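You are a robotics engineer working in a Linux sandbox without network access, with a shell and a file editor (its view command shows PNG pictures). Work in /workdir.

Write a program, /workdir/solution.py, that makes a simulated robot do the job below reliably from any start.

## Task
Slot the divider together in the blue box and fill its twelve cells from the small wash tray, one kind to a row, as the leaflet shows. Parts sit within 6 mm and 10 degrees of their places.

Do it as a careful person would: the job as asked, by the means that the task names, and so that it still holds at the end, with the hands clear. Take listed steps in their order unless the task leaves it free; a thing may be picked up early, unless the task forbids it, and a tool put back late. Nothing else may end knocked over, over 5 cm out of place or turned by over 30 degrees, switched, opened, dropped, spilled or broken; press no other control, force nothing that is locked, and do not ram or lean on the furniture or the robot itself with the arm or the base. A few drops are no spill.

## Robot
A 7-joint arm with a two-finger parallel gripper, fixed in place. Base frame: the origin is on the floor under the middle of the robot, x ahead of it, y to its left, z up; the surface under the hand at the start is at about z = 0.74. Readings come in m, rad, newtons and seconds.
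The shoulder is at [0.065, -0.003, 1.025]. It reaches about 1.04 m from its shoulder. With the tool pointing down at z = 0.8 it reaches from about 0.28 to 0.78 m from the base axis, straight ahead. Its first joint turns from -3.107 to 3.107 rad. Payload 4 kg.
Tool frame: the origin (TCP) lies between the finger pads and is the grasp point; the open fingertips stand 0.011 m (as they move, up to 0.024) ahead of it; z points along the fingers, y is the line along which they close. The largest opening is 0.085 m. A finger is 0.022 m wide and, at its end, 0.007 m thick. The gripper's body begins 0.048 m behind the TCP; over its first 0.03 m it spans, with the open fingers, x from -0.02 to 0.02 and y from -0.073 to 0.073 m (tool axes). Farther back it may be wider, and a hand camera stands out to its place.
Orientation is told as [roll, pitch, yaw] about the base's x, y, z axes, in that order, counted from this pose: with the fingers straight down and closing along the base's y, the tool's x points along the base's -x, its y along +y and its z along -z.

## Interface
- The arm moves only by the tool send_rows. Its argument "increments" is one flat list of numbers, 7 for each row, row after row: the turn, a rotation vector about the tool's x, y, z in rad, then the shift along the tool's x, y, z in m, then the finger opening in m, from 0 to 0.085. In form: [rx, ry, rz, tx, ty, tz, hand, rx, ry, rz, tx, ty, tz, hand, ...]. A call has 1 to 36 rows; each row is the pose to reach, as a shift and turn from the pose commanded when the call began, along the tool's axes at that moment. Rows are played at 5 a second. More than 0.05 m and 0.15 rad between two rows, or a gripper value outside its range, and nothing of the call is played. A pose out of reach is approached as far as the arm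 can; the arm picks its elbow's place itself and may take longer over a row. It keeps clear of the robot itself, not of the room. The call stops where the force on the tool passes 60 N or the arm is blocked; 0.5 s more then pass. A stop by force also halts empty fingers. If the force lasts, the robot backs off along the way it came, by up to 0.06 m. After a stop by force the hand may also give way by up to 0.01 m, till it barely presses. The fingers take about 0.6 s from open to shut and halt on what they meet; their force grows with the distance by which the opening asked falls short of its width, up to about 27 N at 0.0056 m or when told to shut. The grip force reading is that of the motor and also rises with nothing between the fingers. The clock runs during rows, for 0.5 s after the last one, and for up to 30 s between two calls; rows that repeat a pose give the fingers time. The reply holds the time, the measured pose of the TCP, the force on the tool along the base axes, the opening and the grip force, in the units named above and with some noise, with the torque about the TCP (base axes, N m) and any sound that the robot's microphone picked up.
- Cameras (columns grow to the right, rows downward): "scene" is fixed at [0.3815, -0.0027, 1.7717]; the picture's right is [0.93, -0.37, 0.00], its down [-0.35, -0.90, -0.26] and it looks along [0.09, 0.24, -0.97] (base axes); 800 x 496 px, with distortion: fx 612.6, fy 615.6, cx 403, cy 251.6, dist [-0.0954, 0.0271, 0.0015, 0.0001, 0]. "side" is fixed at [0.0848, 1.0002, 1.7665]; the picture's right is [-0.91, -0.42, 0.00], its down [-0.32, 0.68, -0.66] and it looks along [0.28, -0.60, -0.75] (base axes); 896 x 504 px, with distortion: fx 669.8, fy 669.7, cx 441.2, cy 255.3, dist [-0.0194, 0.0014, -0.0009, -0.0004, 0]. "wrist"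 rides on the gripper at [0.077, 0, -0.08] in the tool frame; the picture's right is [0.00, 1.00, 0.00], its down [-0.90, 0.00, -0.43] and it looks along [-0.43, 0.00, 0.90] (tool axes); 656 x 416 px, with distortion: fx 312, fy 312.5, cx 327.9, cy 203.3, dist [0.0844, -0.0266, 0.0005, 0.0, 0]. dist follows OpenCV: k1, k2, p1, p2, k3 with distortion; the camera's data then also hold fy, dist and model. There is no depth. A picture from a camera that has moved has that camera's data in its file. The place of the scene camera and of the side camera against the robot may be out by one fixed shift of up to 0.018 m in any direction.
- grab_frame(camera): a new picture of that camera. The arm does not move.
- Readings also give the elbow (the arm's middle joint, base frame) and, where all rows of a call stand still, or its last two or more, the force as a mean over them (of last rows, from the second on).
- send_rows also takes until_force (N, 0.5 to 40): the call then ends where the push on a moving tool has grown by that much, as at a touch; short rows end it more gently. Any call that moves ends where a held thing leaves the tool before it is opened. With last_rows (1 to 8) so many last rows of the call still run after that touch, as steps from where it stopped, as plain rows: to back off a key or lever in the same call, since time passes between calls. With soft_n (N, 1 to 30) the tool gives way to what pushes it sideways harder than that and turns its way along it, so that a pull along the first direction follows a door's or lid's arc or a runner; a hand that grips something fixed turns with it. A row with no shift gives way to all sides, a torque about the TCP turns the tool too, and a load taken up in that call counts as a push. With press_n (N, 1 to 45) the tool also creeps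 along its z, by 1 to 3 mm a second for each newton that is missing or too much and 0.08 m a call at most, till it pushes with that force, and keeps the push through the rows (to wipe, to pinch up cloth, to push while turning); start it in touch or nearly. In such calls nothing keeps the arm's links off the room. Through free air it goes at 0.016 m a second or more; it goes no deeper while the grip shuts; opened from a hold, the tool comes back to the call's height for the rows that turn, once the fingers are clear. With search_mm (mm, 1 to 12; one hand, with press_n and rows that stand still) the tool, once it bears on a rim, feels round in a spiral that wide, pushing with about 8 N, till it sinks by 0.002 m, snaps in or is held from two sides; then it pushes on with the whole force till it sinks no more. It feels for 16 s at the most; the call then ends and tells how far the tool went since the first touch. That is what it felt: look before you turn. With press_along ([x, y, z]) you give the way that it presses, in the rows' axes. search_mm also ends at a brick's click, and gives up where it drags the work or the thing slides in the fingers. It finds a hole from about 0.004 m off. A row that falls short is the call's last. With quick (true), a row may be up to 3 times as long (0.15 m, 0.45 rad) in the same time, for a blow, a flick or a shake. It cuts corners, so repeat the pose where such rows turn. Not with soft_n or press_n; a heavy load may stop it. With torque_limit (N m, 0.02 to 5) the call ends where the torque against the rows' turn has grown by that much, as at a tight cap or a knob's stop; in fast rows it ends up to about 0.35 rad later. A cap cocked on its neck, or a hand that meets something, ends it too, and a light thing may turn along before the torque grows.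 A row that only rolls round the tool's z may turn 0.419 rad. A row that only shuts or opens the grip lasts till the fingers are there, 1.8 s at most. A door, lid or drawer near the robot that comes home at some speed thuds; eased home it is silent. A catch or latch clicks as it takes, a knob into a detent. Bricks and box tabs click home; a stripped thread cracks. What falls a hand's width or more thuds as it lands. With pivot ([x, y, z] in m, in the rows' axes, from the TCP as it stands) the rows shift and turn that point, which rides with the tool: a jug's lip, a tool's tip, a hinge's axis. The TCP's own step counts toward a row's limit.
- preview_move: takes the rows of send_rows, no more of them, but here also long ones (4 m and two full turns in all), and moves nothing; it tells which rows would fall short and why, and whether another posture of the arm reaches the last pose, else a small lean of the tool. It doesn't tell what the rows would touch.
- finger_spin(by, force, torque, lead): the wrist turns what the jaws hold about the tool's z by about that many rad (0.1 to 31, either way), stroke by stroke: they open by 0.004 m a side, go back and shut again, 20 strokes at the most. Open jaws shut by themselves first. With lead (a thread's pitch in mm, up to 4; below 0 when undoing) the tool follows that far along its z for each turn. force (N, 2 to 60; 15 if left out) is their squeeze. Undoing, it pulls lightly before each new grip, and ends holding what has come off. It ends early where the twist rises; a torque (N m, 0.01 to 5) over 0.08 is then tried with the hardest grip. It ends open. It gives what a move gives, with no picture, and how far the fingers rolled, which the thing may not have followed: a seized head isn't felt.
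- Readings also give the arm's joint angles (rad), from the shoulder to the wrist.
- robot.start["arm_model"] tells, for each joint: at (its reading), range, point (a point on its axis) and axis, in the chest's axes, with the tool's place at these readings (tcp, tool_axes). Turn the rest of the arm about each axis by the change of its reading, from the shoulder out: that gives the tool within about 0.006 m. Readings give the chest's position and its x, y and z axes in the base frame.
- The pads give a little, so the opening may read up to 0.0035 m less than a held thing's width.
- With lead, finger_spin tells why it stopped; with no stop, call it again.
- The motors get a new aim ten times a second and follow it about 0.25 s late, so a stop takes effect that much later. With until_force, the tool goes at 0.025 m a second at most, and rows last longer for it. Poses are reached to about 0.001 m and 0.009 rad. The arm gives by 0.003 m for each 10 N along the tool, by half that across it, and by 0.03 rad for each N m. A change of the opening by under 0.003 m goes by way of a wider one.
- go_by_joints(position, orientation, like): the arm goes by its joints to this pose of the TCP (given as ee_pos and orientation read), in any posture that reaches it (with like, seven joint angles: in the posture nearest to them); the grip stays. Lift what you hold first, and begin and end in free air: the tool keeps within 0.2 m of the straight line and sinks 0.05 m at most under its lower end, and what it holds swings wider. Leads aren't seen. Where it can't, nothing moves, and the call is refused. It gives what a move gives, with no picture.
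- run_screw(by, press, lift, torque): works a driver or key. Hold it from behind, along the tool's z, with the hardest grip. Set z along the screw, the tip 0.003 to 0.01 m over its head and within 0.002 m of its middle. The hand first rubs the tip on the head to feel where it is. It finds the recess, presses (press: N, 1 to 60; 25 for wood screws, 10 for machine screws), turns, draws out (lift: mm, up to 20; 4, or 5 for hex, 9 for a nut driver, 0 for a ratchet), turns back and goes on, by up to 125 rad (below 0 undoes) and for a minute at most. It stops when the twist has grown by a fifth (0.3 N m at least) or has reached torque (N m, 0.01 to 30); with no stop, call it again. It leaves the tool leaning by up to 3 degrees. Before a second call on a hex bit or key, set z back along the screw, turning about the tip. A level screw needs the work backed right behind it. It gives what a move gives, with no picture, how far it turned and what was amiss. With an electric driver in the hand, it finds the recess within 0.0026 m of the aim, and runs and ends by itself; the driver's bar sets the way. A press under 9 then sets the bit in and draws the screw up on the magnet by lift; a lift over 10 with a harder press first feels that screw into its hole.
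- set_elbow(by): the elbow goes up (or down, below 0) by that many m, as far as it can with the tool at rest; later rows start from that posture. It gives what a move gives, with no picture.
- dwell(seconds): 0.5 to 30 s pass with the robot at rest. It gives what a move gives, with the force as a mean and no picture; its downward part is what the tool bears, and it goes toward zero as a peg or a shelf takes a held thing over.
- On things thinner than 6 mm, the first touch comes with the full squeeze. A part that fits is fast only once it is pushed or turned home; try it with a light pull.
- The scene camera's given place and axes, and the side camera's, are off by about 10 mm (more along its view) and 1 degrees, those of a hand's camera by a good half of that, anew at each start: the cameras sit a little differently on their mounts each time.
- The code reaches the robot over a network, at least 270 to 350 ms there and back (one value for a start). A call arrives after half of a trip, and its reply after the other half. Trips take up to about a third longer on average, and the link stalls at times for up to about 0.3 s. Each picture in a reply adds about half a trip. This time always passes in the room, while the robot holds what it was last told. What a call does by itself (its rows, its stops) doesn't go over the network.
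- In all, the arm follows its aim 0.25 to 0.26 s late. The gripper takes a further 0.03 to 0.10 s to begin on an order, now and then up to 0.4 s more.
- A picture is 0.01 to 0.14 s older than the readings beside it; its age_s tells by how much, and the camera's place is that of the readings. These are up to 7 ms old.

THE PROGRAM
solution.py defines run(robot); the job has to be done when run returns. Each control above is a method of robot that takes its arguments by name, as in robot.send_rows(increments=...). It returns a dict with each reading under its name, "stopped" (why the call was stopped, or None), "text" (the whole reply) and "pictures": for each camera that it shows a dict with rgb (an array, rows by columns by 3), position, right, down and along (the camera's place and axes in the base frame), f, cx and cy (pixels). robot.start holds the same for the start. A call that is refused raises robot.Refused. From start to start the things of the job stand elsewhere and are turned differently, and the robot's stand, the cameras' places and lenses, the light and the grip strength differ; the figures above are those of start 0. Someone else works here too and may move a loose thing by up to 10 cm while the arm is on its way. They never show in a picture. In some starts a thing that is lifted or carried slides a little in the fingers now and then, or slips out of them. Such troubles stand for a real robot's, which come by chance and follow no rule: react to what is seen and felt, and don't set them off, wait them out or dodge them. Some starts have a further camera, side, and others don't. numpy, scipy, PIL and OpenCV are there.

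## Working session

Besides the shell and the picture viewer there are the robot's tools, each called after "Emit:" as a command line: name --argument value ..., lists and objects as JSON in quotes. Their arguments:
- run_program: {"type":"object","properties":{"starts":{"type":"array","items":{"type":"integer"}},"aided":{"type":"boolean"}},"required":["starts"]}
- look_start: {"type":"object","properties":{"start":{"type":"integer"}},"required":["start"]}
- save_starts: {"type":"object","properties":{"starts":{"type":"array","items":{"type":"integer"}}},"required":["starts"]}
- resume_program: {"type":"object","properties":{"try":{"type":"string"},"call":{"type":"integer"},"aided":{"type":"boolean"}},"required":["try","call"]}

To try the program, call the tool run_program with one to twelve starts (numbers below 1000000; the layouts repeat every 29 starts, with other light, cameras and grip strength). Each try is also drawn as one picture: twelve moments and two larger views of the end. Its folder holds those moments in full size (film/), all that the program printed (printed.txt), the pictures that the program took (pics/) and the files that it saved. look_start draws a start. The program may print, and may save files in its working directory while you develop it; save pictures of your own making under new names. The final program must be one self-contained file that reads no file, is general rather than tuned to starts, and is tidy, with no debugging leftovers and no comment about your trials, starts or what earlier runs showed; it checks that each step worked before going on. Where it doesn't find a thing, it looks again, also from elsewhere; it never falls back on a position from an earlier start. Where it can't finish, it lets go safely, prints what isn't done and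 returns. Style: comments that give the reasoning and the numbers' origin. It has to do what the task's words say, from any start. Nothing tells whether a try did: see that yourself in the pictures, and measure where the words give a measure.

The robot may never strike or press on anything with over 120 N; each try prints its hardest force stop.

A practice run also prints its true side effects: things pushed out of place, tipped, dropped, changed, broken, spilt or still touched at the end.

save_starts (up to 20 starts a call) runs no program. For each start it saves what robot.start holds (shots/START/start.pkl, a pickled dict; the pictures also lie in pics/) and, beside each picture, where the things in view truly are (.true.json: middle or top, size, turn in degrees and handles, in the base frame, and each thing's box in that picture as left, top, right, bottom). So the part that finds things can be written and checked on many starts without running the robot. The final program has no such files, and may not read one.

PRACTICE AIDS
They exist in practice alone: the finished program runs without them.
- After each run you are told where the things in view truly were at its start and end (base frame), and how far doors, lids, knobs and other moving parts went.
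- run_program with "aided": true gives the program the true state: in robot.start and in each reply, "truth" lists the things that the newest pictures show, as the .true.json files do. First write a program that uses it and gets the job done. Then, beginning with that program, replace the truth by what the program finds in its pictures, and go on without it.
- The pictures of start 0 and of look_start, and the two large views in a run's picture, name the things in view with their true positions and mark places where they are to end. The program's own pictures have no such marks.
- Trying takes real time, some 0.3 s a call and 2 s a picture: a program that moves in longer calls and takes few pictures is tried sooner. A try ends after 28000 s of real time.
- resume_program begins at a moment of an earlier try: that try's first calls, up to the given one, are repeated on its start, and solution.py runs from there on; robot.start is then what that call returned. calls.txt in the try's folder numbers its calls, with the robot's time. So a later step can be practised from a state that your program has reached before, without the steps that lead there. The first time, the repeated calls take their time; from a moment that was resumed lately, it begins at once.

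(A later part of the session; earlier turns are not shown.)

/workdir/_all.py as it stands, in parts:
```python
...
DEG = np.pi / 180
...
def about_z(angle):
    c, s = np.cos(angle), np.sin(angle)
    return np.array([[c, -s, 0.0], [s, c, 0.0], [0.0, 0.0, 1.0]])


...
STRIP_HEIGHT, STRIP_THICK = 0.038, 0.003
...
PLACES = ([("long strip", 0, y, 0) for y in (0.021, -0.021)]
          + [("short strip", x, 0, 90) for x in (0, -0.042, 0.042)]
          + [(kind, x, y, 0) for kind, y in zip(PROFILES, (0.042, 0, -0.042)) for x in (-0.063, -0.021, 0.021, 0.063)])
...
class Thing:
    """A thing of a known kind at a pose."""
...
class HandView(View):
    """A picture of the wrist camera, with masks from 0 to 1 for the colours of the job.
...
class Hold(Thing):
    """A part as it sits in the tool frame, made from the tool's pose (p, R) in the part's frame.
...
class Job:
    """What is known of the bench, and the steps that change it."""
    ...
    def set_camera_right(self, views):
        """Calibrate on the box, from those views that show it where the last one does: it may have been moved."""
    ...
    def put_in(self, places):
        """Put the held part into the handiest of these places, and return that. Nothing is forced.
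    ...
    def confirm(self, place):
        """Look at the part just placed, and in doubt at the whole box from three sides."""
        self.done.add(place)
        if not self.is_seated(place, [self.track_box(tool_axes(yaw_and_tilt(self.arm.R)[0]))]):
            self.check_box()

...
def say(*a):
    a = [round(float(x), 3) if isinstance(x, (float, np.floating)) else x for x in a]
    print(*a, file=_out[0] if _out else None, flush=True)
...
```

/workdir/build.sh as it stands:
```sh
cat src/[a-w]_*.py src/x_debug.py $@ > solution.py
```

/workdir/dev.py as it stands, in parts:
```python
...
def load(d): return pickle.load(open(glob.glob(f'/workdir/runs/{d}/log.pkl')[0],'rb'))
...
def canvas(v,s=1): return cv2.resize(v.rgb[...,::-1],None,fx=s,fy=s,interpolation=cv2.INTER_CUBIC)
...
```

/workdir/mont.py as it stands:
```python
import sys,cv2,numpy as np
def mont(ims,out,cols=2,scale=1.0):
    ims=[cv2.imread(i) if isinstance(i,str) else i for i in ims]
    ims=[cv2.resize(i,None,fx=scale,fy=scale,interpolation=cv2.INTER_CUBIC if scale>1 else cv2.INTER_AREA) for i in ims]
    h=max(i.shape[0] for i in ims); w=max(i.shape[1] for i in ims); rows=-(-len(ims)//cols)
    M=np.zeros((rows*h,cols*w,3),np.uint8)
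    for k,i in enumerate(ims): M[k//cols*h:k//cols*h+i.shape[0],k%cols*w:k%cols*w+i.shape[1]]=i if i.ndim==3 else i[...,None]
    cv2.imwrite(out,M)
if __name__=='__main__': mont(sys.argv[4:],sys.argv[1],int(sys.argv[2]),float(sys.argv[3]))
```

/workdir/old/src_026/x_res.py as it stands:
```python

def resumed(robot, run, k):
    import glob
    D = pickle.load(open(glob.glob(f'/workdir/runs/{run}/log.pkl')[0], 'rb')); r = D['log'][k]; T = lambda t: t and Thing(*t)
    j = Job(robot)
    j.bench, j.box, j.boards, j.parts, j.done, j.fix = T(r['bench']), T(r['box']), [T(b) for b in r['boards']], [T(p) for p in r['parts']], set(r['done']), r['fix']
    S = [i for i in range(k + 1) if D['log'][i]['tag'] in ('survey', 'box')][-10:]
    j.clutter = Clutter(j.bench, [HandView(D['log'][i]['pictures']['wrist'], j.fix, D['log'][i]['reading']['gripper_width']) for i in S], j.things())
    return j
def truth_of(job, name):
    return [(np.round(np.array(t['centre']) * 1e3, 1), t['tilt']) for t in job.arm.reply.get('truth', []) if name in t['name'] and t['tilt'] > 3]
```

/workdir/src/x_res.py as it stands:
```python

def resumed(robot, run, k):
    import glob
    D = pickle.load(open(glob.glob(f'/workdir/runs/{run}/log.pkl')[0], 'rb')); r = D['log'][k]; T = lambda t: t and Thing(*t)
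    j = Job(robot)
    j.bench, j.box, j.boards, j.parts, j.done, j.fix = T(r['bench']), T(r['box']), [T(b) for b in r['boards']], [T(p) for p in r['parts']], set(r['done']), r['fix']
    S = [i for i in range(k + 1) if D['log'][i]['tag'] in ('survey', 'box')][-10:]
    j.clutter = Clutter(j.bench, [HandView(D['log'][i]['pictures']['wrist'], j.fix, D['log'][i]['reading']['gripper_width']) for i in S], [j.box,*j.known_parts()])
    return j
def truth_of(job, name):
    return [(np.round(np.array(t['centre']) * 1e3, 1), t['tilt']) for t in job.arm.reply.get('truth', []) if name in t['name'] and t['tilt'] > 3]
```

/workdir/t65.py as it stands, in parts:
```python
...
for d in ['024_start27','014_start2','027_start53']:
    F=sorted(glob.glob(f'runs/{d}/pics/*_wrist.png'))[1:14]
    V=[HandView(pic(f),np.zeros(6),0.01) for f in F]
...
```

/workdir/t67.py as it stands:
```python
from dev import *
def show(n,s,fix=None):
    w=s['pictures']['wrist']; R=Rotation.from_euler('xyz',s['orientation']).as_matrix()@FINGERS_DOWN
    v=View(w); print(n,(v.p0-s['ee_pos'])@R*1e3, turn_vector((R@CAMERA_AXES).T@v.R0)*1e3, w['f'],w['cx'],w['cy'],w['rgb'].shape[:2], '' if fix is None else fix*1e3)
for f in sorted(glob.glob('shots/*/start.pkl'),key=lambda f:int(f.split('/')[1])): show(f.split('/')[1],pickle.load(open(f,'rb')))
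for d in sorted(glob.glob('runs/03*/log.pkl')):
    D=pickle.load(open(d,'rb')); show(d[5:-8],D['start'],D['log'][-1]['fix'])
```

```bash
cd /workdir && ./py t67.py | grep "^30"; cat > t68.py <<'E'
import glob,re,numpy as np
np.set_printoptions(precision=2,suppress=True,linewidth=200)
for f in sorted(glob.glob('runs/0[23]*/out.txt')):
    H=[];kind=None;first=False
    for l in open(f):
        if l.startswith('=='): kind=l; first=True
        if l.startswith('   hold') and first and 'strip' in kind:
            first=False; H.append([float(x) for x in re.search(r'\[(.*?)\]',l).group(1).split()])
    if H: print(f[5:-8],np.median(H,0),end=' | ')
E
python t68.py
```

```text
3001 [ 76.74  -0.3  -80.75] [-0.19  1.17  0.89] 312.0 327.9 203.3 (416, 656) 
3002 [ 77.4   0.  -80.7] [-0.76 -0.01 -0.69] 312.0 327.9 203.3 (416, 656) 
3003 [ 76.6   0.1 -80.8] [ 0.31 -0.5   2.2 ] 312.0 327.9 203.3 (416, 656) 
3004 [ 76.5  -0.2 -80.6] [-0.09  0.87 -0.18] 312.0 327.9 203.3 (416, 656) 
3005 [ 76.7   0.  -80.7] [ 1.12 -0.95 -0.75] 312.0 327.9 203.3 (416, 656) 
3006 [ 77.    0.2 -80.5] [ 0.09  1.06 -0.32] 312.0 327.9 203.3 (416, 656) 
3007 [ 76.7  -0.5 -80.7] [ 1.3  -1.02 -0.39] 312.0 327.9 203.3 (416, 656) 
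3008 [ 77.4   0.1 -80.9] [-0.36 -1.63 -0.06] 312.0 327.9 203.3 (416, 656) 
3009 [ 77.1   0.4 -80.6] [-0.13  2.74  0.21] 312.0 327.9 203.3 (416, 656) 
3010 [ 76.8   0.  -80.4] [ 0.89  2.   -0.54] 312.0 327.9 203.3 (416, 656) 
3011 [ 76.54   0.45 -80.75] [ 1.46 -0.06  0.61] 312.0 327.9 203.3 (416, 656) 
3012 [ 77.   -0.5 -80.7] [-1.21  0.58  1.39] 312.0 327.9 203.3 (416, 656) 
3013 [ 77.    0.1 -80.3] [ 0.31 -0.24  0.17] 312.0 327.9 203.3 (416, 656) 
3014 [ 76.6   0.  -80.6] [-1.56 -0.08  1.04] 312.0 327.9 203.3 (416, 656) 
3015 [ 76.9   0.  -80.8] [ 1.66 -1.33 -0.62] 312.0 327.9 203.3 (416, 656) 
3016 [ 76.7   0.  -80.6] [-0.58  0.83  0.98] 312.0 327.9 203.3 (416, 656) 
3017 [ 77.1  -0.2 -81.2] [-0.36 -1.29  1.24] 312.0 327.9 203.3 (416, 656) 
3018 [ 77.1   0.2 -80.5] [ 1.21  1.22 -0.35] 312.0 327.9 203.3 (416, 656) 
3019 [ 77.2   0.2 -80.8] [ 0.98 -0.89 -1.2 ] 312.0 327.9 203.3 (416, 656) 
3020 [ 77.1   0.  -80.8] [-0.    0.89 -0.69] 312.0 327.9 203.3 (416, 656) 
022_start16 [ 0.16 -0.32  0.  ] | 022_start18 [0.1  0.14 0.  ] | 022_start19 [0.17 0.27 0.  ] | 022_start20 [0.52 0.18 0.  ] | 023_start19 [0.32 0.15 0.  ] | 023_start21 [0.63 0.37 0.  ] | 023_start22 [-0.36 -0.56  0.  ] | 023_start23 [-0.14 -0.15  0.  ] | 023_start24 [ 1.12 -0.4   0.  ] | 023_start25 [0.25 0.01 0.  ] | 023_start26 [-0.53  0.05  0.  ] | 024_start21 [0.78 0.19 0.  ] | 024_start27 [-0.94 -0.59  0.  ] | 024_start28 [0.8  0.27 0.  ] | 024_start9 [ 0.11 -0.01  0.  ] | 026_start13 [-0.36 -0.06  0.  ] | 026_start16 [ 0.56 -0.54  0.  ] | 026_start18 [ 0.26 -0.03  0.  ] | 026_start20 [0.71 0.26 0.  ] | 026_start27 [-0.57 -0.61  0.  ] | 026_start9 [ 0.16 -0.2   0.  ] | 027_start31 [0.61 0.33 0.  ] | 027_start39 [0.61 0.02 0.  ] | 027_start44 [-0.16 -0.15  0.  ] | 027_start53 [ 0.71 -0.32  0.  ] | 032_start2002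 [2.19 0.36 0.  ] | 032_start2005 [ 0.42 -0.1   0.  ] | 032_start2006 [ 0.09 -0.09  0.  ] | 032_start2008 [1.76 0.2  0.  ] | 
```

```bash
cd /workdir && cat src/g_plan.py
```

```text
# ======================================================================================================================
# Grips
# ======================================================================================================================

TALLEST = 0.066  # a hose tail in the tray or in the box
CARRY_Z = BENCH_Z + TALLEST + 0.016  # a carried part stays above this
FALLEN = 25 * DEG  # a part that leans by more than this counts as lying
RELEASE = 0.008  # opening by 4 mm a side frees a part and still clears its neighbours in the box


def hand_for(held, goal):
    """The pose of the hand that brings a held part to the goal."""
    R = goal.R @ held.R.T
    return goal.p - R @ held.p, R


def lift_for(thing):
    return max(CARRY_Z - thing.bottom, 0.04)


class Hold(Thing):
    """A part as it sits in the tool frame, made from the tool's pose (p, R) in the part's frame.

    `width` is what the pads close on. With a `sweep`, the fingers meet a lying strip at that angle to its faces,
    at the opening `span`, and the strip swings up between them as they close.
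    """

    def __init__(self, kind, p, R, width, sweep=0.0):
        super().__init__(kind, -p @ R, R.T)
        self.width, self.sweep = width, sweep
        self.span = width + STRIP_HEIGHT * np.sin(sweep)

    def closing(self, part, share=0.0):
        """Pose and opening after this share of the closing. In a sweep, the hand moves so that one tip stands still."""
        swung = Thing(part.kind, part.p, part.R @ turn([-np.sign(part.R[2, 1]) * self.sweep, 0, 0]))
        p, R = hand_for(self, swung)
        gap = self.span + share * (self.width - self.span)
        aside = np.sign(R[:, 1] @ part.R[:, 2]) * (gap - self.width) / 2
        return (p + R @ [0, aside, tip_ahead(self.width) - tip_ahead(gap)], R), gap


def top_grips(part, lowest, sweep=0.0):
    """Grips from a part's top, with the lowest corner of the tips at this height over its foot.

    The hand may pitch in the plane of its pads, to keep off a wall or the leaflet or to reach farther.
    """
    if part.is_strip:
        pitches, azimuths = (0, 10, -10, 20, -20, 28, -28), (0, 180)
    else:
        pitches, azimuths = (0, 12, -12, 24, -24, 33, 41, 48), range(0, 360, 15)
    width, holds = GRIP_WIDTH[part.kind], []
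    for pitch, azimuth in np.array(list(itertools.product(pitches, azimuths))) * DEG:
        R = tool_axes(azimuth) @ turn([0, pitch, 0])
        sin, cos = abs(np.sin(pitch)), np.cos(pitch)
        pad = [-0.007 * np.sin(pitch), 0, tip_ahead(width) - 0.004]  # the spot on the pads that meets the part's axis
        height = lowest + 0.004 * cos + (FINGER_HALF - 0.007 * sin) * sin
        holds.append(Hold(part.kind, height * UP - R @ pad, R, width, sweep))
    return holds


def scoop_grips(strip):
    """Grips that raise a strip lying across the box, the tips 3 mm past its edge. Much steeper, friction locks it."""
    return [held for sweep in (45 * DEG, 52 * DEG) for held in top_grips(strip, -0.003, sweep)]


def grip_at(kind, tip, y, z, width):
    """A grip given by the point between the tips and by the tool's y and z, all in the part's frame."""
    return Hold(kind, tip - tip_ahead(width) * z, np.c_[np.cross(y, z), y, z], width)


def upper_side(part):
    """The angle about a lying fitting's axis that faces up."""
    return bearing(part.R[2])


def tipped(part, lean):
    """A lying fitting with the same side up as now, leaning by so much and resting on the origin."""
    R = turn([lean, 0, 0]) @ about_z(np.pi / 2 - upper_side(part))
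    centred = Thing(part.kind, -MIDDLE * R[:, 2], R)
    return centred.carried(-centred.bottom * UP, np.eye(3))


def lying_grips(part, pitches, by_foot=False):
    """Grips across a lying fitting's top (46 mm from its foot) or thread; pitch is the fingers' angle to its axis."""
    height = part.at(0.046 * UP)[2] - part.bottom
    width = 2 * THREAD[0] if by_foot else GRIP_WIDTH[part.kind]
    holds = []
    for pitch, roll, side in itertools.product(np.array(pitches) * DEG, np.array([0, 18, -18]) * DEG, (1, -1)):
        sin, cos, outward = np.sin(pitch), np.cos(pitch), heading(upper_side(part) + roll)
        if by_foot:  # the fingers end 2 mm short of the hexagon
            tip = (0.012 - FINGER_HALF * sin) * UP - 0.006 * sin * outward
        else:  # the tips go 5 to 9 mm past the axis, as far as the bench allows
            depth = np.clip(height - 0.0025 - 0.024 * abs(roll), 0.005, 0.009)
            along = 0.046 - FINGER_HALF * sin * np.clip(3 * cos, -1, 1)
            tip = along * UP + (FINGER_HALF * abs(cos) - depth) * outward
        holds.append(grip_at(part.kind, tip, side * np.cross(UP, outward), -cos * UP - sin * outward, width))
    return holds


def end_grips(part):
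    """Grips on the two ends of a lying fitting, for one that has no room at its sides."""
    length = PROFILES[part.kind][-1][2]
    holds = []
    for roll, side in itertools.product(np.arange(-45, 46, 15) * DEG, (1, -1)):
        z = -heading(upper_side(part) + roll)
        holds.append(grip_at(part.kind, length / 2 * UP + 0.005 * (1 - abs(roll)) * z, side * UP, z, length))
    return holds


def flat_grips(strip):
    """Grips on the two long edges of a lying strip, the tips level with its lower edge."""
    face = np.array([0, np.sign(strip.R[2, 1]), 0])
    roll = np.clip(np.arctan2(strip.R[2, 2], abs(strip.R[2, 1])), -25 * DEG, 25 * DEG)
    outward, across = np.cos(roll) * face + np.sin(roll) * UP, np.cos(roll) * UP - np.sin(roll) * face
    end = STRIP_HALF[strip.kind] - 0.007
    ways = [*itertools.product(np.array([0, 15, -15, 30, -30]) * DEG, (0, 0.025, -0.025)), (0, end), (0, -end)]
    holds = []
    for (pitch, along), side in itertools.product(ways, (1, -1)):
        depth = 0.0005 + STRIP_HEIGHT / 2 * abs(np.sin(roll)) - FINGER_HALF * abs(np.sin(pitch))
        tip = [along, 0, STRIP_HEIGHT / 2] - depth * outward
        z = [np.sin(pitch), 0, 0] - np.cos(pitch) * outward
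        holds.append(grip_at(strip.kind, tip, side * across, z, STRIP_HEIGHT))
    return holds


# ======================================================================================================================
# Planning
# ======================================================================================================================

def room_solids(bench):
    """The bench (always first), the walls at its right and back, and the robot's own pedestal and camera mast."""
    return [Solid(bench.at([-1, 0.3, -0.1]), bench.R, [1.1, 0.3, 0.1]),
            Solid(bench.at([0.5, 0, 0]), bench.R, [0.5, 3, 3]),
            Solid(bench.at([0, BENCH_DEPTH + 0.5, 0]), bench.R, [3, 0.5, 3]),
            Solid([0.04, 0.04, 0.64], np.eye(3), [0.13, 0.18, 0.1]),
            Solid([-0.055, 0.17, 1.3], np.eye(3), [0.02, 0.02, 0.6], True)]


class Planner:
    """Chooses grips, resting places, viewpoints and paths among a set of obstacles. An endless cost means no."""

    def __init__(self, bench, solids, clutter):
        self.bench, self.solids, self.clutter = bench, solids, clutter
        self.everything = solids + ([clutter.bulk] if clutter else [])
        self.strains = {}

    def strain(self, pose, width, opening, lift):
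        """weigh, remembered: many pairs of grip and goal come to the same pose of the hand."""
        key = (width, opening, *np.round(pose[0], 4), *np.round(pose[1].ravel(), 3))
        if key not in self.strains:
            self.strains[key] = self.weigh(pose, width, opening, lift)
        return self.strains[key]

    def weigh(self, pose, width, opening, lift):
        """The cost of coming down by `lift` to a pose and working the fingers there between two openings."""
        above = backed_off(pose, lift)
        if not (reachable(*pose) and reachable(*above) and reachable(*raised(pose, lift))):
            return np.inf
        # Parts are known to 1 mm; walls and leaflet, which are what the body comes near, to 4 mm.
        body = min(body_gap(self.everything, *pose), body_gap(self.solids, *above))
        fingers = finger_gap(self.solids, *pose, opening) if body > 0.004 else 0
        if fingers < 0.001:
            return np.inf
        _, roll, down = pose[1][2]
        coming = [(*backed_off(pose, distance), opening) for distance in (0.007, 0.014, 0.021) if abs(roll) > 0.1]
        closing = [(*pose, gap) for gap in np.arange(width + 0.001, opening, 0.009)]
        if any(finger_gap(self.solids[1:], *stage) <= 0.0004 for stage in coming + closing):
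            return np.inf
        # Each term comes to a few points where it gets awkward: tight gaps, a strained arm, a leaning hand.
        q, span = posture(*above)
        return (0.04 / body + 0.004 / fingers + 3 * (finger_gap([self.clutter.bulk], *pose, opening) < 0.002)
                + 0.2 * q[6] ** 2 + 0.2 * q[4] ** 2 + 2 * ramp(span, 0.69, 0.73) + 3 * ramp(q[5], 0.6, 0.3)
                + 3 * (1 + down) + 4 * abs(roll))

    def picks(self, part, holds):
        """The grips that can be taken on the part, as (cost, hold, opening), the cheapest first."""
        options = []
        for held in holds:
            sweeping = (held.closing(part, share) for share in (0.25, 0.5, 0.75, 1) if held.sweep)
            if any(finger_gap(self.solids, *pose, gap) <= 0.001 for pose, gap in sweeping):
                continue
            # A strip is best held at its middle. The fingers come with 10 mm to spare a side, or 4.5 mm at need.
            awkward = 30 * abs(held.middle[0]) * part.is_strip + 20 * held.sweep
            for opening, penalty in ((held.span + 0.02, 0), (held.span + 0.009, 1.5)):
                cost = self.strain(held.closing(part)[0], held.span, opening, lift_for(part)) + penalty + awkward
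                if cost < np.inf:
                    options.append((cost, held, opening))
                    break
        return sorted(options, key=lambda option: option[0])

    def ease(self, part, holds):
        return min([cost for cost, _, _ in self.picks(part, holds)] + [np.inf])

    def best_goal(self, held, goals, extra=0):
        """The cheapest of the goals for a held part, as (cost, goal)."""
        costs = np.add([self.strain(hand_for(held, goal), held.width, held.width + RELEASE, lift_for(goal))
                        for goal in goals], extra)
        return (costs.min(), goals[costs.argmin()]) if goals else (np.inf, None)

    def transfer(self, part, holds, goals, extra=0):
        """The (hold, opening, goal) that is best for both taking and placing the part, or None."""
        least, best = np.inf, None
        for cost, held, opening in self.picks(part, holds):
            if cost + 1.5 > least:  # placing costs about that at the least, so no later grip can win
                break
            more, goal = self.best_goal(held, goals, extra)
            if cost + more < least:
                least, best = cost + more, (held, opening, goal)
        return best

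    def free_spots(self):
        """The six roomiest spots of bare bench that are in easy reach, 0.33 to 0.73 m from the shoulder."""
        grid, room = self.clutter.grid[::4, ::4], self.clutter.room[::4, ::4].copy()
        for solid in self.solids[1:]:
            room = np.minimum(room, solid.distance(grid + 0.02 * UP))
        room[abs(np.linalg.norm((grid - SHOULDER)[..., :2], axis=2) - 0.53) > 0.2] = 0
        spots = []
        while len(spots) < 6 and room.max() > 0.03:
            spots.append(grid[np.unravel_index(room.argmax(), room.shape)])
            room[np.linalg.norm(grid - spots[-1], axis=2) < 0.06] = 0
        return spots

    def is_free(self, goal):
        """Would a part at this goal be clear of its neighbours and of the bench's front edge?"""
        return (gap_to(self.everything[1:], goal.points() + 0.017 * UP) > 0.009
                and self.bench.local(goal.corners())[:, 1].min() > 0.015)

    def on_free_spots(self, thing):
        """Copies of a thing that rests on the origin, on every free spot and turned every way."""
        return [thing.carried(spot, about_z(yaw * DEG)) for spot in self.free_spots() for yaw in range(0, 360, 30)]

    def stands(self, part):
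        """The ways to stand a part on bare bench.

        A fitting topples only past 28 degrees (foot radius 12 mm, mass 22 mm up). So one that is being raised may
        be let go at 15 degrees, which spares the hand that much lean.
        """
        goals = self.on_free_spots(Thing(part.kind, np.zeros(3), np.eye(3)))
        if part.lean > FALLEN and not part.is_strip:
            goals += self.on_free_spots(tipped(part, 15 * DEG))
        return [goal for goal in goals if self.is_free(goal)]

    def bench_beds(self, part):
        """The ways to lay a lying part on bare bench, each with the cost of raising it from there."""
        if part.is_strip:
            beds = self.on_free_spots(laid_flat(part, -STRIP_HEIGHT / 2 * heading(0), heading(0)))
            return {bed: 0 for bed in beds if self.is_free(bed)}
        radius, _, length, _ = PROFILES[part.kind][-1]  # it rests on a flat of its hexagon and on the rim of its top
        lying = tipped(part, np.arctan2(length - HEXAGON[2], radius - HEX_RADIUS * np.cos(30 * DEG)))
        stands = self.stands(part)
        raising = [held for held in lying_grips(lying, (46, 54, 62)) if self.best_goal(held, stands)[0] < np.inf]
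        return {bed: self.ease(bed, raising) for bed in self.on_free_spots(lying)}

    def rim_beds(self, strip, box):
        """The ways to lay a flat strip across the box, each with a cost. On the bench no finger gets under it.

        A long strip bridges the rim and can be scooped up from there. A short one is laid over the long ones, best
        with its notched edge 20 degrees down: the notches drop over them and it swings upright.
        """
        beds = {}
        for way, x in itertools.product((0, 180), (0.009, -0.033)):  # 9 mm past a slot, clear of the slots' ribs
            for skew in (0, 20, -20) if strip.kind == "long strip" else (0,):
                towards = heading(box.yaw + (way + skew) * DEG)
                bed = laid_flat(strip, box.at(BOX_HEIGHT * UP) + x * towards, towards)
                if strip.kind == "long strip":
                    beds[bed] = self.ease(bed, scoop_grips(bed))
                else:
                    beds[bed] = 10
                    beds[bed.moved(np.r_[0.004 * towards - 0.001 * UP, 20 * DEG * np.cross(towards, UP)])] = 0
        return {bed: cost for bed, cost in beds.items() if cost < np.inf}

    def ways_out(self, part):
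        """The level shifts that free a hemmed-in part without pushing it into anything, the roomiest first."""
        solids, points = self.solids[1:], part.points()
        around = np.vstack([points, part.at(0.04 * UP) + prism(0.03, 0, 0)])  # with room for fingers at its top
        least = min(gap_to(solids, points), 0.002) - 0.001
        shifts = [length * heading(angle * DEG) for angle in range(0, 360, 15) for length in (0.025, 0.045)]
        shifts = [shift for shift in shifts
                  if all(gap_to(solids, points + share * shift) > least for share in (0.1, 0.2, 0.4, 0.6, 0.8))]
        return sorted(shifts, key=lambda shift: -gap_to(solids, points + shift) - gap_to(solids, around + shift))[:6]

    def leanings(self, target):
        """The ways in which a leaning hand gets farther: away from the shoulder, and towards the side wall."""
        return unit((target - SHOULDER) * [1, 1, 0]), self.bench.R[:, 0]

    def stroke(self, part):
        """A pose with the shut tips on the part, and a shift that draws it upright or into the open; or None."""
        if not part.is_strip and part.lean < 50 * DEG:
            top, shifts = max(part.corners(), key=lambda point: point[2]), [-0.012 * unit(part.R[:, 2] * [1, 1, 0])]
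        else:  # on the middle of a strip, or on a fitting's hexagon
            top = part.at(0.019 * UP) + UP * (STRIP_THICK / 2 if part.is_strip else 0.016)
            shifts = self.ways_out(part)
        swings = np.array(sorted(range(-120, 121, 30), key=abs)) * DEG
        for shift, towards, lean, swing in itertools.product(shifts, self.leanings(top), (0, 15, 30, 45), swings):
            R = turn(lean * DEG * np.cross(towards, UP)) @ tool_axes(bearing(top) + np.pi + swing)
            lowest_corner = [*np.clip(-5 * R[2, :2], -1, 1) * [FINGER_HALF, FINGER_THICK], tip_ahead(0)]
            p = top - R @ lowest_corner
            if max(self.strain((p + share * shift, R), 0.0, 0.0, 0.08) for share in (0, 0.5, 1)) < np.inf:
                return (p, R), shift
        return None

    def viewpoint(self, target, distance, direction, yaw, opening, held=None):
        """The safe pose nearest to the view asked for; 10 degrees of lean weigh like 20 of swing or 2 cm back."""
        options = itertools.product((0, 10, 20, 30, 40, 50), range(-180, 180, 15), (0, 0.05, 0.1))
        options = sorted(options, key=lambda option: np.sum(np.abs(option) / [10, 20, 0.02]))
        for towards, (lean, swing, back) in itertools.product(self.leanings(target), options):
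            pose = eye_pose(target, distance + back, unit(direction + np.tan(lean * DEG) * towards), yaw + swing * DEG)
            if (reachable(*pose) and pose[0][2] > CARRY_Z + 0.025 and body_gap(self.solids, *pose) > 0.03
                    and self.clearance(pose, opening, held) > 0.015):
                return pose
        raise Trouble("no place to look from")

    def clearance(self, pose, opening, held):
        """The least gap on the way. A held part passes close over others by design, so its gap counts double."""
        if not reachable(*pose, slack=0.3):
            return -1.0
        gaps = [body_gap(self.solids, *pose), finger_gap(self.solids, *pose, opening)]
        if held:
            gaps.append(2 * gap_to(self.solids, held.carried(*pose).points()))
        return min(gaps)

    def route(self, start, end, opening, held):
        """The plainest path that keeps 2 cm clear, or as much as its ends do; failing that, the clearest one.

        Detours lead away from the walls and the leaflet: to the left, to the front or back, and up.
        """
        enough = min(0.02, *(self.clearance(pose, opening, held) - 0.001 for pose in (start, end)))
        direct = between(start, end)
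        halfway = direct[len(direct) // 2]
        asides = sorted(itertools.product((0, -0.08), (0, 0.08, -0.06, -0.14), (0, 0.04, 0.12)), key=np.linalg.norm)
        ways = itertools.product((between, swing_between), np.array(asides) @ self.bench.R.T, ([halfway], [start, end]))
        widest, best = 0.003, None
        for join, aside, vias in ways:
            stops = [start, *((p + aside, R) for p, R in vias if aside.any()), end]
            path = [pose for leg in zip(stops, stops[1:]) for pose in join(*leg)]
            gap = np.inf
            for pose in path:
                gap = min(gap, self.clearance(pose, opening, held))
                if gap < min(widest, enough):
                    break
            if gap >= max(enough, 0):
                return path
            if gap > widest:
                widest, best = gap, path
        if best is None:
            raise Trouble("no clear way for the hand")
        return best
```

```bash
cd /workdir && cat > t69.py <<'E'
from dev import *
import os
from PIL import Image
def pic(f):
    j=json.load(open(f[:-4]+'.json')); j['rgb']=np.array(Image.open(f).convert('RGB')); return j
d='031_start2006'
F=sorted(glob.glob(f'runs/{d}/pics/*_wrist.png'))[1:]
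V=[HandView(pic(f),np.zeros(6),0.01) for f in F[:13]]
j=Job.__new__(Job); j.done=set(); j.box=None
any(map(j.note_box,reversed(V[:10]))); j.set_camera_right(V); print(j.fix*1e3)
ims=[]
for f in F[13:33]:
    v=HandView(pic(f),j.fix,0.003); im=canvas(v,.7); cv2.putText(im,os.path.basename(f)[:3],(4,18),0,.6,(0,0,255),2); ims.append(im)
cv2.imwrite('v/t.png',np.vstack([np.hstack(ims[i:i+4]) for i in range(0,16,4)]))
E
./py t69.py
```

```text
[ 3.07  0.98 -7.41  2.86 -8.42 -6.2 ]
```

View /workdir/v/t.png

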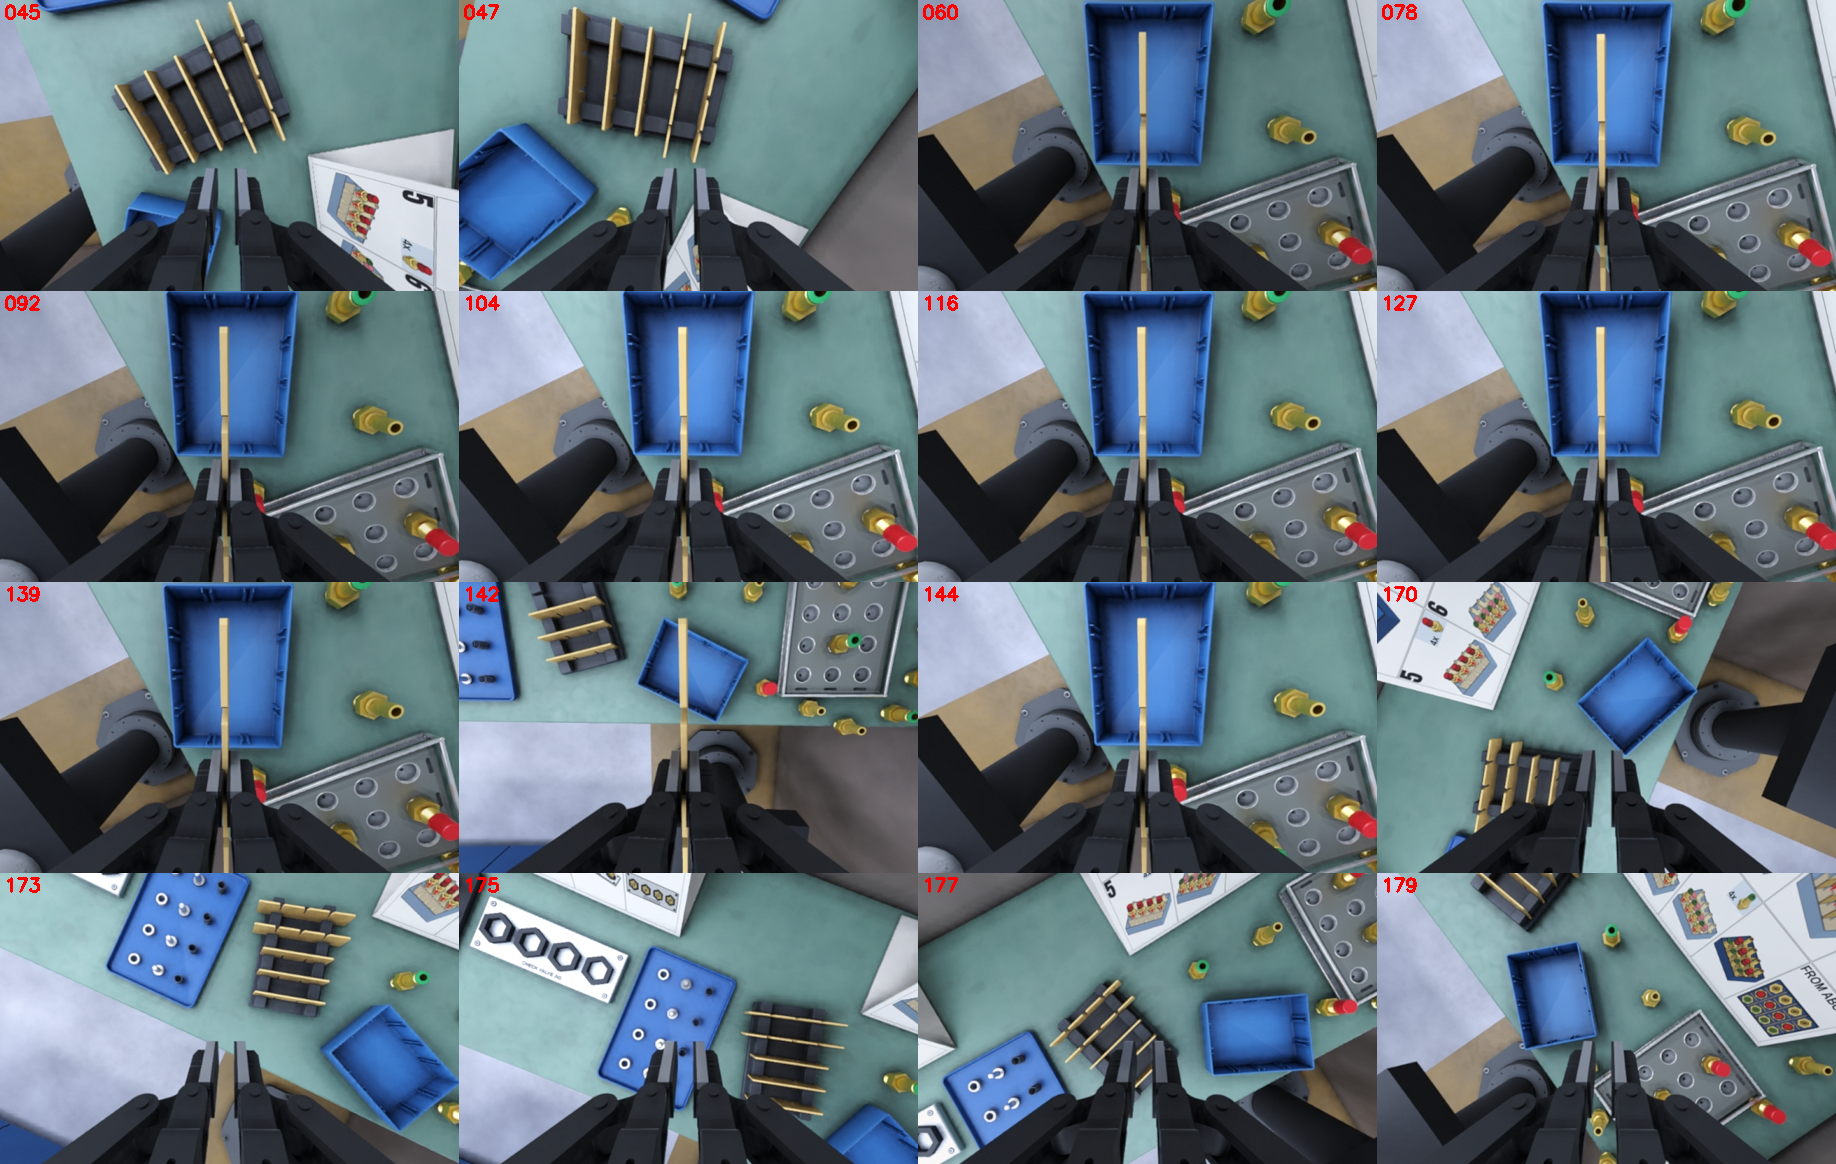

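```bash
cd /workdir && cat go.sh src/x_go.py; sed -n 40,125p runs/031_start2006/calls.txt | tr '\n' ';'; echo; sed -n 30,62p runs/032_start2006/out.txt | cut -c1-200
```

```text
echo "
RUN=\"$1\"" > /tmp/cfg.py; sh build.sh src/x_res.py /tmp/cfg.py src/x_go.py

def _run(robot):
    job = resumed(robot, RUN, -1 % len(pickle.load(open(f'/workdir/runs/{RUN}/log.pkl','rb'))['log']))
    job.arm.opening = 0.01
    class Stop(Exception): pass
    survey0, step0, n0 = job.survey, job.step, len(job.done); cnt = collections.Counter()
    def survey():
        cnt[len(job.done)] += 1
        if cnt[len(job.done)] > 2: raise Stop
        survey0()
    def step(kind):
        say('T', truth_of(job, ''))
        if len(job.done) > n0 or job.effort > 6: raise Stop
        step0(kind)
    job.survey, job.step = survey, step
    with contextlib.suppress(Stop): job.work()
    say("RESULT", len(job.done)); job.withdraw()
40 80.0 s send_rows;41 82.6 s send_rows;42 83.7 s send_rows;43 84.7 s send_rows;44 86.5 s send_rows;45 88.6 s send_rows;46 90.3 s send_rows;47 93.2 s send_rows;48 93.5 s grab_frame;49 95.4 s send_rows;50 97.1 s send_rows;51 99.3 s send_rows;52 100.3 s send_rows;53 101.4 s send_rows;54 103.4 s send_rows;55 105.0 s send_rows;56 106.7 s send_rows;57 108.3 s send_rows;58 109.9 s send_rows;59 111.6 s send_rows;60 113.4 s send_rows;61 115.0 s send_rows;62 115.3 s grab_frame;63 117.2 s send_rows;64 118.8 s send_rows;65 121.0 s send_rows;66 122.0 s send_rows;67 123.1 s send_rows;68 125.9 s send_rows;69 127.6 s send_rows;70 129.1 s send_rows;71 130.8 s send_rows;72 132.4 s send_rows;73 134.1 s send_rows;74 134.5 s grab_frame;75 136.3 s send_rows;76 137.9 s send_rows;77 140.2 s send_rows;78 141.2 s send_rows;79 142.3 s send_rows;80 145.6 s send_rows;81 147.3 s send_rows;82 148.9 s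 send_rows;83 150.6 s send_rows;84 151.0 s grab_frame;85 152.9 s send_rows;86 154.5 s send_rows;87 156.9 s send_rows;88 158.0 s send_rows;89 159.0 s send_rows;90 162.2 s send_rows;91 163.9 s send_rows;92 165.6 s send_rows;93 167.2 s send_rows;94 167.6 s grab_frame;95 169.4 s send_rows;96 171.1 s send_rows;97 173.4 s send_rows;98 174.5 s send_rows;99 178.0 s send_rows;100 179.7 s send_rows;101 181.3 s send_rows;102 182.9 s send_rows;103 183.3 s grab_frame;104 185.1 s send_rows;105 186.8 s send_rows;106 189.1 s send_rows;107 190.1 s send_rows;108 193.0 s send_rows;109 194.8 s send_rows;110 196.5 s send_rows;111 198.1 s send_rows;112 199.8 s send_rows;113 201.4 s send_rows;114 201.8 s grab_frame;115 205.1 s send_rows;116 205.5 s grab_frame;117 208.7 s send_rows;118 209.0 s grab_frame;119 210.8 s send_rows;120 212.4 s send_rows;121 214.7 s send_rows;122 215.8 s send_rows;123 219.0 s send_rows;124 220.7 s send_rows;125 222.3 s send_rows;
   pic 12 box
box [506.9  143.79 740.  ] -114.087 fix [ 3.28  1.1  -7.38  3.26 -8.54 -5.97] [0.96 0.94 0.95]
SURVEY done 0 parts {'red nipple': 4, 'green coupling': 4, 'hose tail': 4, 'long strip': 2, 'short strip': 3} []
== long strip [0.64 0.37 0.75] 0
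   plan pitch 10 0.023 via None
   play 7  t 71.7 err [ 0.67  1.72 -0.17] [-0.99  3.18 -1.36] z 0.949 F [ 0.8 -0.3 -0.2] w 0.01 
   pic 13 strip
   play 7  t 74.5 err [ 0.64 -0.52 -0.59] [0.87 0.67 0.27] z 0.948 F [0.1 0.8 0.3] w 0.01 
   pic 14 strip
   above [-0.34 -0.44  0.  ] -0.058 0.834 0.763 T[-0.5  0.6  0. ] -0.2 tilt 0
   play 4  t 76.7 err [-0.35  1.41 -0.45] [ 2.34  4.7  -0.51] z 0.864 F [-0.5  1.1  0.6] w 0.023 
   play 3  t 78.3 err [ 0.66 -0.11  0.25] [2.85 2.79 1.16] z 0.835 F [ 0.  -1.   0.2] w 0.023 
   play 9 {'until_force': 4.0} t 81.1 err [ 0.26  0.19 -0.85] [2.85 2.79 1.16] z 0.794 F [ 0.2  0.1 -1. ] w 0.023 
   play 1 {'until_force': 4.0} t 82.1 err [0.16 0.49 0.55] [2.85 2.79 1.16] z 0.795 F [ 0.9 -0.4 -0.6] w 0.023 
   play 4  t 84.0 err [-0.24  0.09  0.05] [2.85 2.79 1.16] z 0.794 F [ 0.3 -0.2  0.7] w 0.003 
   play 6 {'until_force': 12} t 86.0 err [-1.34 -0.41  0.35] [2.85 2.79 0.16] z 0.82 F [-0.5 -0.1  0.4] w 0.003 
   play 4  t 87.7 err [0.26 0.49 0.5 ] [2.85 2.79 1.16] z 0.865 F [ 0.1 -0.3 -1. ] w 0.003 
   play 10  t 90.6 err [-0.25  0.31  0.86] [ 1.34 -0.6  -1.81] z 0.931 F [-0.4  0.5 -0.6] w 0.003 
   pic 15 hover
   hold [ 0.17 -0.09  0.03] 0.966 T[0.8 0.3 0. ] -0.4 tilt 0 T[0.8 0.4 0. ] -0.4 tilt 0
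   box [-0.36 -0.16  0.  ] -0.109 0.986 T[-0.1  0.2  0. ] -0.2 tilt 0
   play 4  t 92.8 err [-0.89 -0.98  0.9 ] [ 3.16 -1.42  0.09] z 0.865 F [-0.1  0.3 -0.1] w 0.003 
   play 4  t 94.5 err [-0.79 -1.08  1.2 ] [ 3.16 -1.42  0.09] z 0.866 F [-0.5  0.4  0.9] w 0.003 
   play 7 {'until_force': 4.0} t 96.8 err [-0.79 -0.28  0.6 ] [ 3.16 -1.42  0.09] z 0.833 F [0.5 0.5 0.7] w 0.003 
   play 1 {'until_force': 4.0} t 97.8 err [ 0.71 -0.48  0.3 ] [ 3.16 -1.42  0.09] z 0.833 F [ 0.4 -0.4 -0.5] w 0.003 
   play 1 {'until_force': 4.0} t 98.9 err [-0.79 -0.28  0.1 ] [ 3.16 -1.42  0.09] z 0.833 F [-0.3  0.4 -0.5] w 0.003 
   play 26 {'until_force': 3} t 104.7 err [0.41 0.42 6.7 ] [ 3.16 -1.42  0.09] z 0.788 F [ 0.1 -1.1  0. ] w 0.003 stopped in row 25: the force on the tool changed b
   play 4  t 106.6 err [0. 0. 0.] [0. 0. 0.] z 0.788 F [ 0.6 -0.6 -0.6] w 0.011 
   play 5 {'until_force': 12} t 108.5 err [-0.2 -0.2  0.6] [-0.81 -1.8  -0.35] z 0.809 F [-0.9  0.1 -0.9] w 0.011 
   play 4  t 110.1 err [-0.8  -0.8   0.43] [-0.  0. -0.] z 0.865 F [0.9 0.4 0.2] w 0.011 
   play 3  t 111.6 err [-0.46 -0.02  0.62] [-1.82  0.82 -2.  ] z 0.938 F [0.2 0.1 0.6] w 0.011 
   pic 16 done
   box [ 0.01 -0.31  0.  ] -0.072 0.991 T[-0.4  0.3  0. ] -0.3 tilt 0
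```

```bash
cd /workdir && cat src/x_res.py build.sh; cat > src/x_put.py <<'E'


def _run(robot):
    job = resumed(robot, '032_start2006', 15)
    job.arm.opening = 0.0
    job.source = Thing('long strip', [0.643, 0.372, .752], about_z(-75 * DEG))
    say('T', truth_of(job, 'long'))
    with contextlib.suppress(Trouble): job.confirm(job.put_in(PLACES[:2]))
    say("RESULT", len(job.done))
E
sh build.sh src/x_res.py src/x_put.py
```

```text
def resumed(robot, run, k):
    import glob
    D = pickle.load(open(glob.glob(f'/workdir/runs/{run}/log.pkl')[0], 'rb')); r = D['log'][k]; T = lambda t: t and Thing(*t)
    j = Job(robot)
    j.bench, j.box, j.boards, j.parts, j.done, j.fix = T(r['bench']), T(r['box']), [T(b) for b in r['boards']], [T(p) for p in r['parts']], set(r['done']), r['fix']
    S = [i for i in range(k + 1) if D['log'][i]['tag'] in ('survey', 'box')][-10:]
    j.clutter = Clutter(j.bench, [HandView(D['log'][i]['pictures']['wrist'], j.fix, D['log'][i]['reading']['gripper_width']) for i in S], [j.box,*j.known_parts()])
    return j
def truth_of(job, name):
    return [(np.round(np.array(t['centre']) * 1e3, 1), t['tilt']) for t in job.arm.reply.get('truth', []) if name in t['name'] and t['tilt'] > 3]
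cat src/[a-w]_*.py src/x_debug.py $@ > solution.py
```

Emit:
resume_program --try "031_start2006" --call 47 --aided true

```text
start 2006: the program crashed; ended at 93 s after 0 calls; force stops 0; side effects: dv strip is still touched; picture: runs/034_start2006/film.png
truly, at the start (base frame, m): blue divider box middle [0.507, 0.144, 0.763], turned -114.0 degrees; long divider strip middle [0.679, 0.382, 0.771], turned -75.0 degrees; long divider strip middle [0.643, 0.372, 0.771], turned -75.0 degrees; short divider strip middle [0.606, 0.362, 0.771], turned -75.0 degrees; short divider strip middle [0.569, 0.353, 0.771], turned -75.0 degrees; short divider strip middle [0.532, 0.343, 0.771], turned -75.0 degrees; brass hose tail middle [0.433, -0.094, 0.77], turned -67.0 degrees; brass hose tail middle [0.643, 0.033, 0.77], turned 45.0 degrees; brass hose tail middle [0.792, -0.223, 0.77], turned -178.0 degrees; brass hose tail middle [0.398, -0.167, 0.77], turned 132.0 degrees; red capped nipple middle [0.492, -0.285, 0.769], turned -30.0 degrees; red capped nipple middle [0.66, -0.13, 0.775], turned 105.0 degrees; red capped nipple middle [0.688, -0.242, 0.769], turned -36.0 degrees; red capped nipple middle [0.473, -0.004, 0.769], turned 37.0 degrees; green collared coupling middle [0.582, -0.29, 0.768], turned -50.0 degrees; green collared coupling middle [0.648, 0.167, 0.768], turned -86.0 degrees
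truly, at the end (base frame, m): blue divider box middle [0.507, 0.144, 0.763], turned -114.0 degrees; long divider strip middle [0.679, 0.382, 0.771], turned -75.0 degrees; long divider strip middle [0.485, 0.098, 0.908], turned -114.0 degrees; short divider strip middle [0.606, 0.362, 0.771], turned -75.0 degrees; short divider strip middle [0.569, 0.353, 0.771], turned -75.0 degrees; short divider strip middle [0.532, 0.343, 0.771], turned -75.0 degrees; brass hose tail middle [0.433, -0.094, 0.77], turned -67.0 degrees; brass hose tail middle [0.643, 0.033, 0.77], turned 45.0 degrees; brass hose tail middle [0.792, -0.223, 0.77], turned -178.0 degrees; brass hose tail middle [0.398, -0.167, 0.77], turned 132.0 degrees; red capped nipple middle [0.492, -0.285, 0.769], turned -30.0 degrees; red capped nipple middle [0.66, -0.13, 0.775], turned 105.0 degrees; red capped nipple middle [0.688, -0.242, 0.769], turned -36.0 degrees; red capped nipple middle [0.473, -0.004, 0.769], turned 37.0 degrees; green collared coupling middle [0.582, -0.29, 0.768], turned -50.0 degrees; green collared coupling middle [0.648, 0.167, 0.768], turned -86.0 degrees
Traceback (most recent call last):
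  File "solution.py", line 2099, in run
    try: _run(robot)
         ~~~~^^^^^^^
  File "solution.py", line 2122, in _run
    with contextlib.suppress(Trouble): job.confirm(job.put_in(PLACES[:2]))
                                                   ~~~~~~~~~~^^^^^^^^^^^^
  File "solution.py", line 1864, in put_in
    cost, choice = self.planner().best_goal(self.held, list(choices))
                   ~~~~~~~~~~~~~~~~~~~~~~~~^^^^^^^^^^^^^^^^^^^^^^^^^^
  File "solution.py", line 1323, in best_goal
    costs = np.add([self.strain(hand_for(held, goal), held.width, held.width + RELEASE, lift_for(goal))
                                ~~~~~~~~^^^^^^^^^^^^
  File "solution.py", line 1140, in hand_for
    R = goal.R @ held.R.T
                 ^^^^^^
AttributeError: 'NoneType' object has no attribute 'R'
```

```bash
cd /workdir && cat > src/x_put.py <<'E'


def _run(robot):
    job = resumed(robot, '032_start2006', 15)
    r = pickle.load(open('/workdir/runs/032_start2006/log.pkl', 'rb'))['log'][15]
    job.held = Hold('long strip', np.zeros(3), np.eye(3), STRIP_THICK); _, job.held.p, job.held.R = r['held']
    job.arm.opening = 0.0
    job.source = Thing('long strip', [0.643, 0.372, .752], about_z(-75 * DEG))
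    say('T', [t for t in robot.start['truth'] if 'long' in t['name']])
    with contextlib.suppress(Trouble): job.confirm(job.put_in(PLACES[:2]))
    say("RESULT", len(job.done))
E
sh build.sh src/x_res.py src/x_put.py
```

```text
(no output)
```

Emit:
resume_program --try "031_start2006" --call 47 --aided true

```text
start 2006: the program ran to its end; ended at 116 s after 12 calls; force stops 0; side effects: none; picture: runs/035_start2006/film.png
truly, at the start (base frame, m): blue divider box middle [0.507, 0.144, 0.763], turned -114.0 degrees; long divider strip middle [0.679, 0.382, 0.771], turned -75.0 degrees; long divider strip middle [0.643, 0.372, 0.771], turned -75.0 degrees; short divider strip middle [0.606, 0.362, 0.771], turned -75.0 degrees; short divider strip middle [0.569, 0.353, 0.771], turned -75.0 degrees; short divider strip middle [0.532, 0.343, 0.771], turned -75.0 degrees; brass hose tail middle [0.433, -0.094, 0.77], turned -67.0 degrees; brass hose tail middle [0.643, 0.033, 0.77], turned 45.0 degrees; brass hose tail middle [0.792, -0.223, 0.77], turned -178.0 degrees; brass hose tail middle [0.398, -0.167, 0.77], turned 132.0 degrees; red capped nipple middle [0.492, -0.285, 0.769], turned -30.0 degrees; red capped nipple middle [0.66, -0.13, 0.775], turned 105.0 degrees; red capped nipple middle [0.688, -0.242, 0.769], turned -36.0 degrees; red capped nipple middle [0.473, -0.004, 0.769], turned 37.0 degrees; green collared coupling middle [0.582, -0.29, 0.768], turned -50.0 degrees; green collared coupling middle [0.648, 0.167, 0.768], turned -86.0 degrees
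truly, at the end (base frame, m): blue divider box middle [0.507, 0.143, 0.763], turned -114.0 degrees; long divider strip middle [0.679, 0.382, 0.771], turned -75.0 degrees; long divider strip middle [0.488, 0.152, 0.765], turned -114.0 degrees; short divider strip middle [0.606, 0.362, 0.771], turned -75.0 degrees; short divider strip middle [0.569, 0.353, 0.771], turned -75.0 degrees; short divider strip middle [0.532, 0.343, 0.771], turned -75.0 degrees; brass hose tail middle [0.433, -0.094, 0.77], turned -67.0 degrees; brass hose tail middle [0.643, 0.033, 0.77], turned 45.0 degrees; brass hose tail middle [0.792, -0.223, 0.77], turned -178.0 degrees; brass hose tail middle [0.398, -0.167, 0.77], turned 132.0 degrees; red capped nipple middle [0.492, -0.285, 0.769], turned -30.0 degrees; red capped nipple middle [0.66, -0.13, 0.775], turned 105.0 degrees; red capped nipple middle [0.688, -0.242, 0.769], turned -36.0 degrees; red capped nipple middle [0.473, -0.004, 0.769], turned 37.0 degrees; green collared coupling middle [0.582, -0.29, 0.768], turned -50.0 degrees; green collared coupling middle [0.648, 0.167, 0.768], turned -86.0 degrees
```

Emit:
resume_program --try "031_start2006" --call 83 --aided true

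```text
start 2006: the program ran to its end; ended at 283 s after 78 calls; force stops 0; side effects: dv strip is still touched; picture: runs/036_start2006/film.png
truly, at the start (base frame, m): blue divider box middle [0.507, 0.144, 0.763], turned -114.0 degrees; long divider strip middle [0.679, 0.382, 0.771], turned -75.0 degrees; long divider strip middle [0.643, 0.372, 0.771], turned -75.0 degrees; short divider strip middle [0.606, 0.362, 0.771], turned -75.0 degrees; short divider strip middle [0.569, 0.353, 0.771], turned -75.0 degrees; short divider strip middle [0.532, 0.343, 0.771], turned -75.0 degrees; brass hose tail middle [0.433, -0.094, 0.77], turned -67.0 degrees; brass hose tail middle [0.643, 0.033, 0.77], turned 45.0 degrees; brass hose tail middle [0.792, -0.223, 0.77], turned -178.0 degrees; brass hose tail middle [0.398, -0.167, 0.77], turned 132.0 degrees; red capped nipple middle [0.492, -0.285, 0.769], turned -30.0 degrees; red capped nipple middle [0.66, -0.13, 0.775], turned 105.0 degrees; red capped nipple middle [0.688, -0.242, 0.769], turned -36.0 degrees; red capped nipple middle [0.473, -0.004, 0.769], turned 37.0 degrees; green collared coupling middle [0.582, -0.29, 0.768], turned -50.0 degrees; green collared coupling middle [0.648, 0.167, 0.768], turned -86.0 degrees
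truly, at the end (base frame, m): blue divider box middle [0.497, 0.136, 0.763], turned -112.0 degrees; long divider strip middle [0.679, 0.382, 0.771], turned -75.0 degrees; long divider strip middle [0.479, 0.145, 0.841], turned -113.0 degrees; short divider strip middle [0.606, 0.362, 0.771], turned -75.0 degrees; short divider strip middle [0.569, 0.353, 0.771], turned -75.0 degrees; short divider strip middle [0.532, 0.343, 0.771], turned -75.0 degrees; brass hose tail middle [0.433, -0.094, 0.77], turned -67.0 degrees; brass hose tail middle [0.643, 0.033, 0.77], turned 45.0 degrees; brass hose tail middle [0.792, -0.223, 0.77], turned -178.0 degrees; brass hose tail middle [0.398, -0.167, 0.77], turned 132.0 degrees; red capped nipple middle [0.492, -0.285, 0.769], turned -30.0 degrees; red capped nipple middle [0.66, -0.13, 0.775], turned 105.0 degrees; red capped nipple middle [0.688, -0.242, 0.769], turned -36.0 degrees; red capped nipple middle [0.473, -0.004, 0.769], turned 37.0 degrees; green collared coupling middle [0.582, -0.29, 0.768], turned -50.0 degrees; green collared coupling middle [0.648, 0.167, 0.768], turned -86.0 degrees
```

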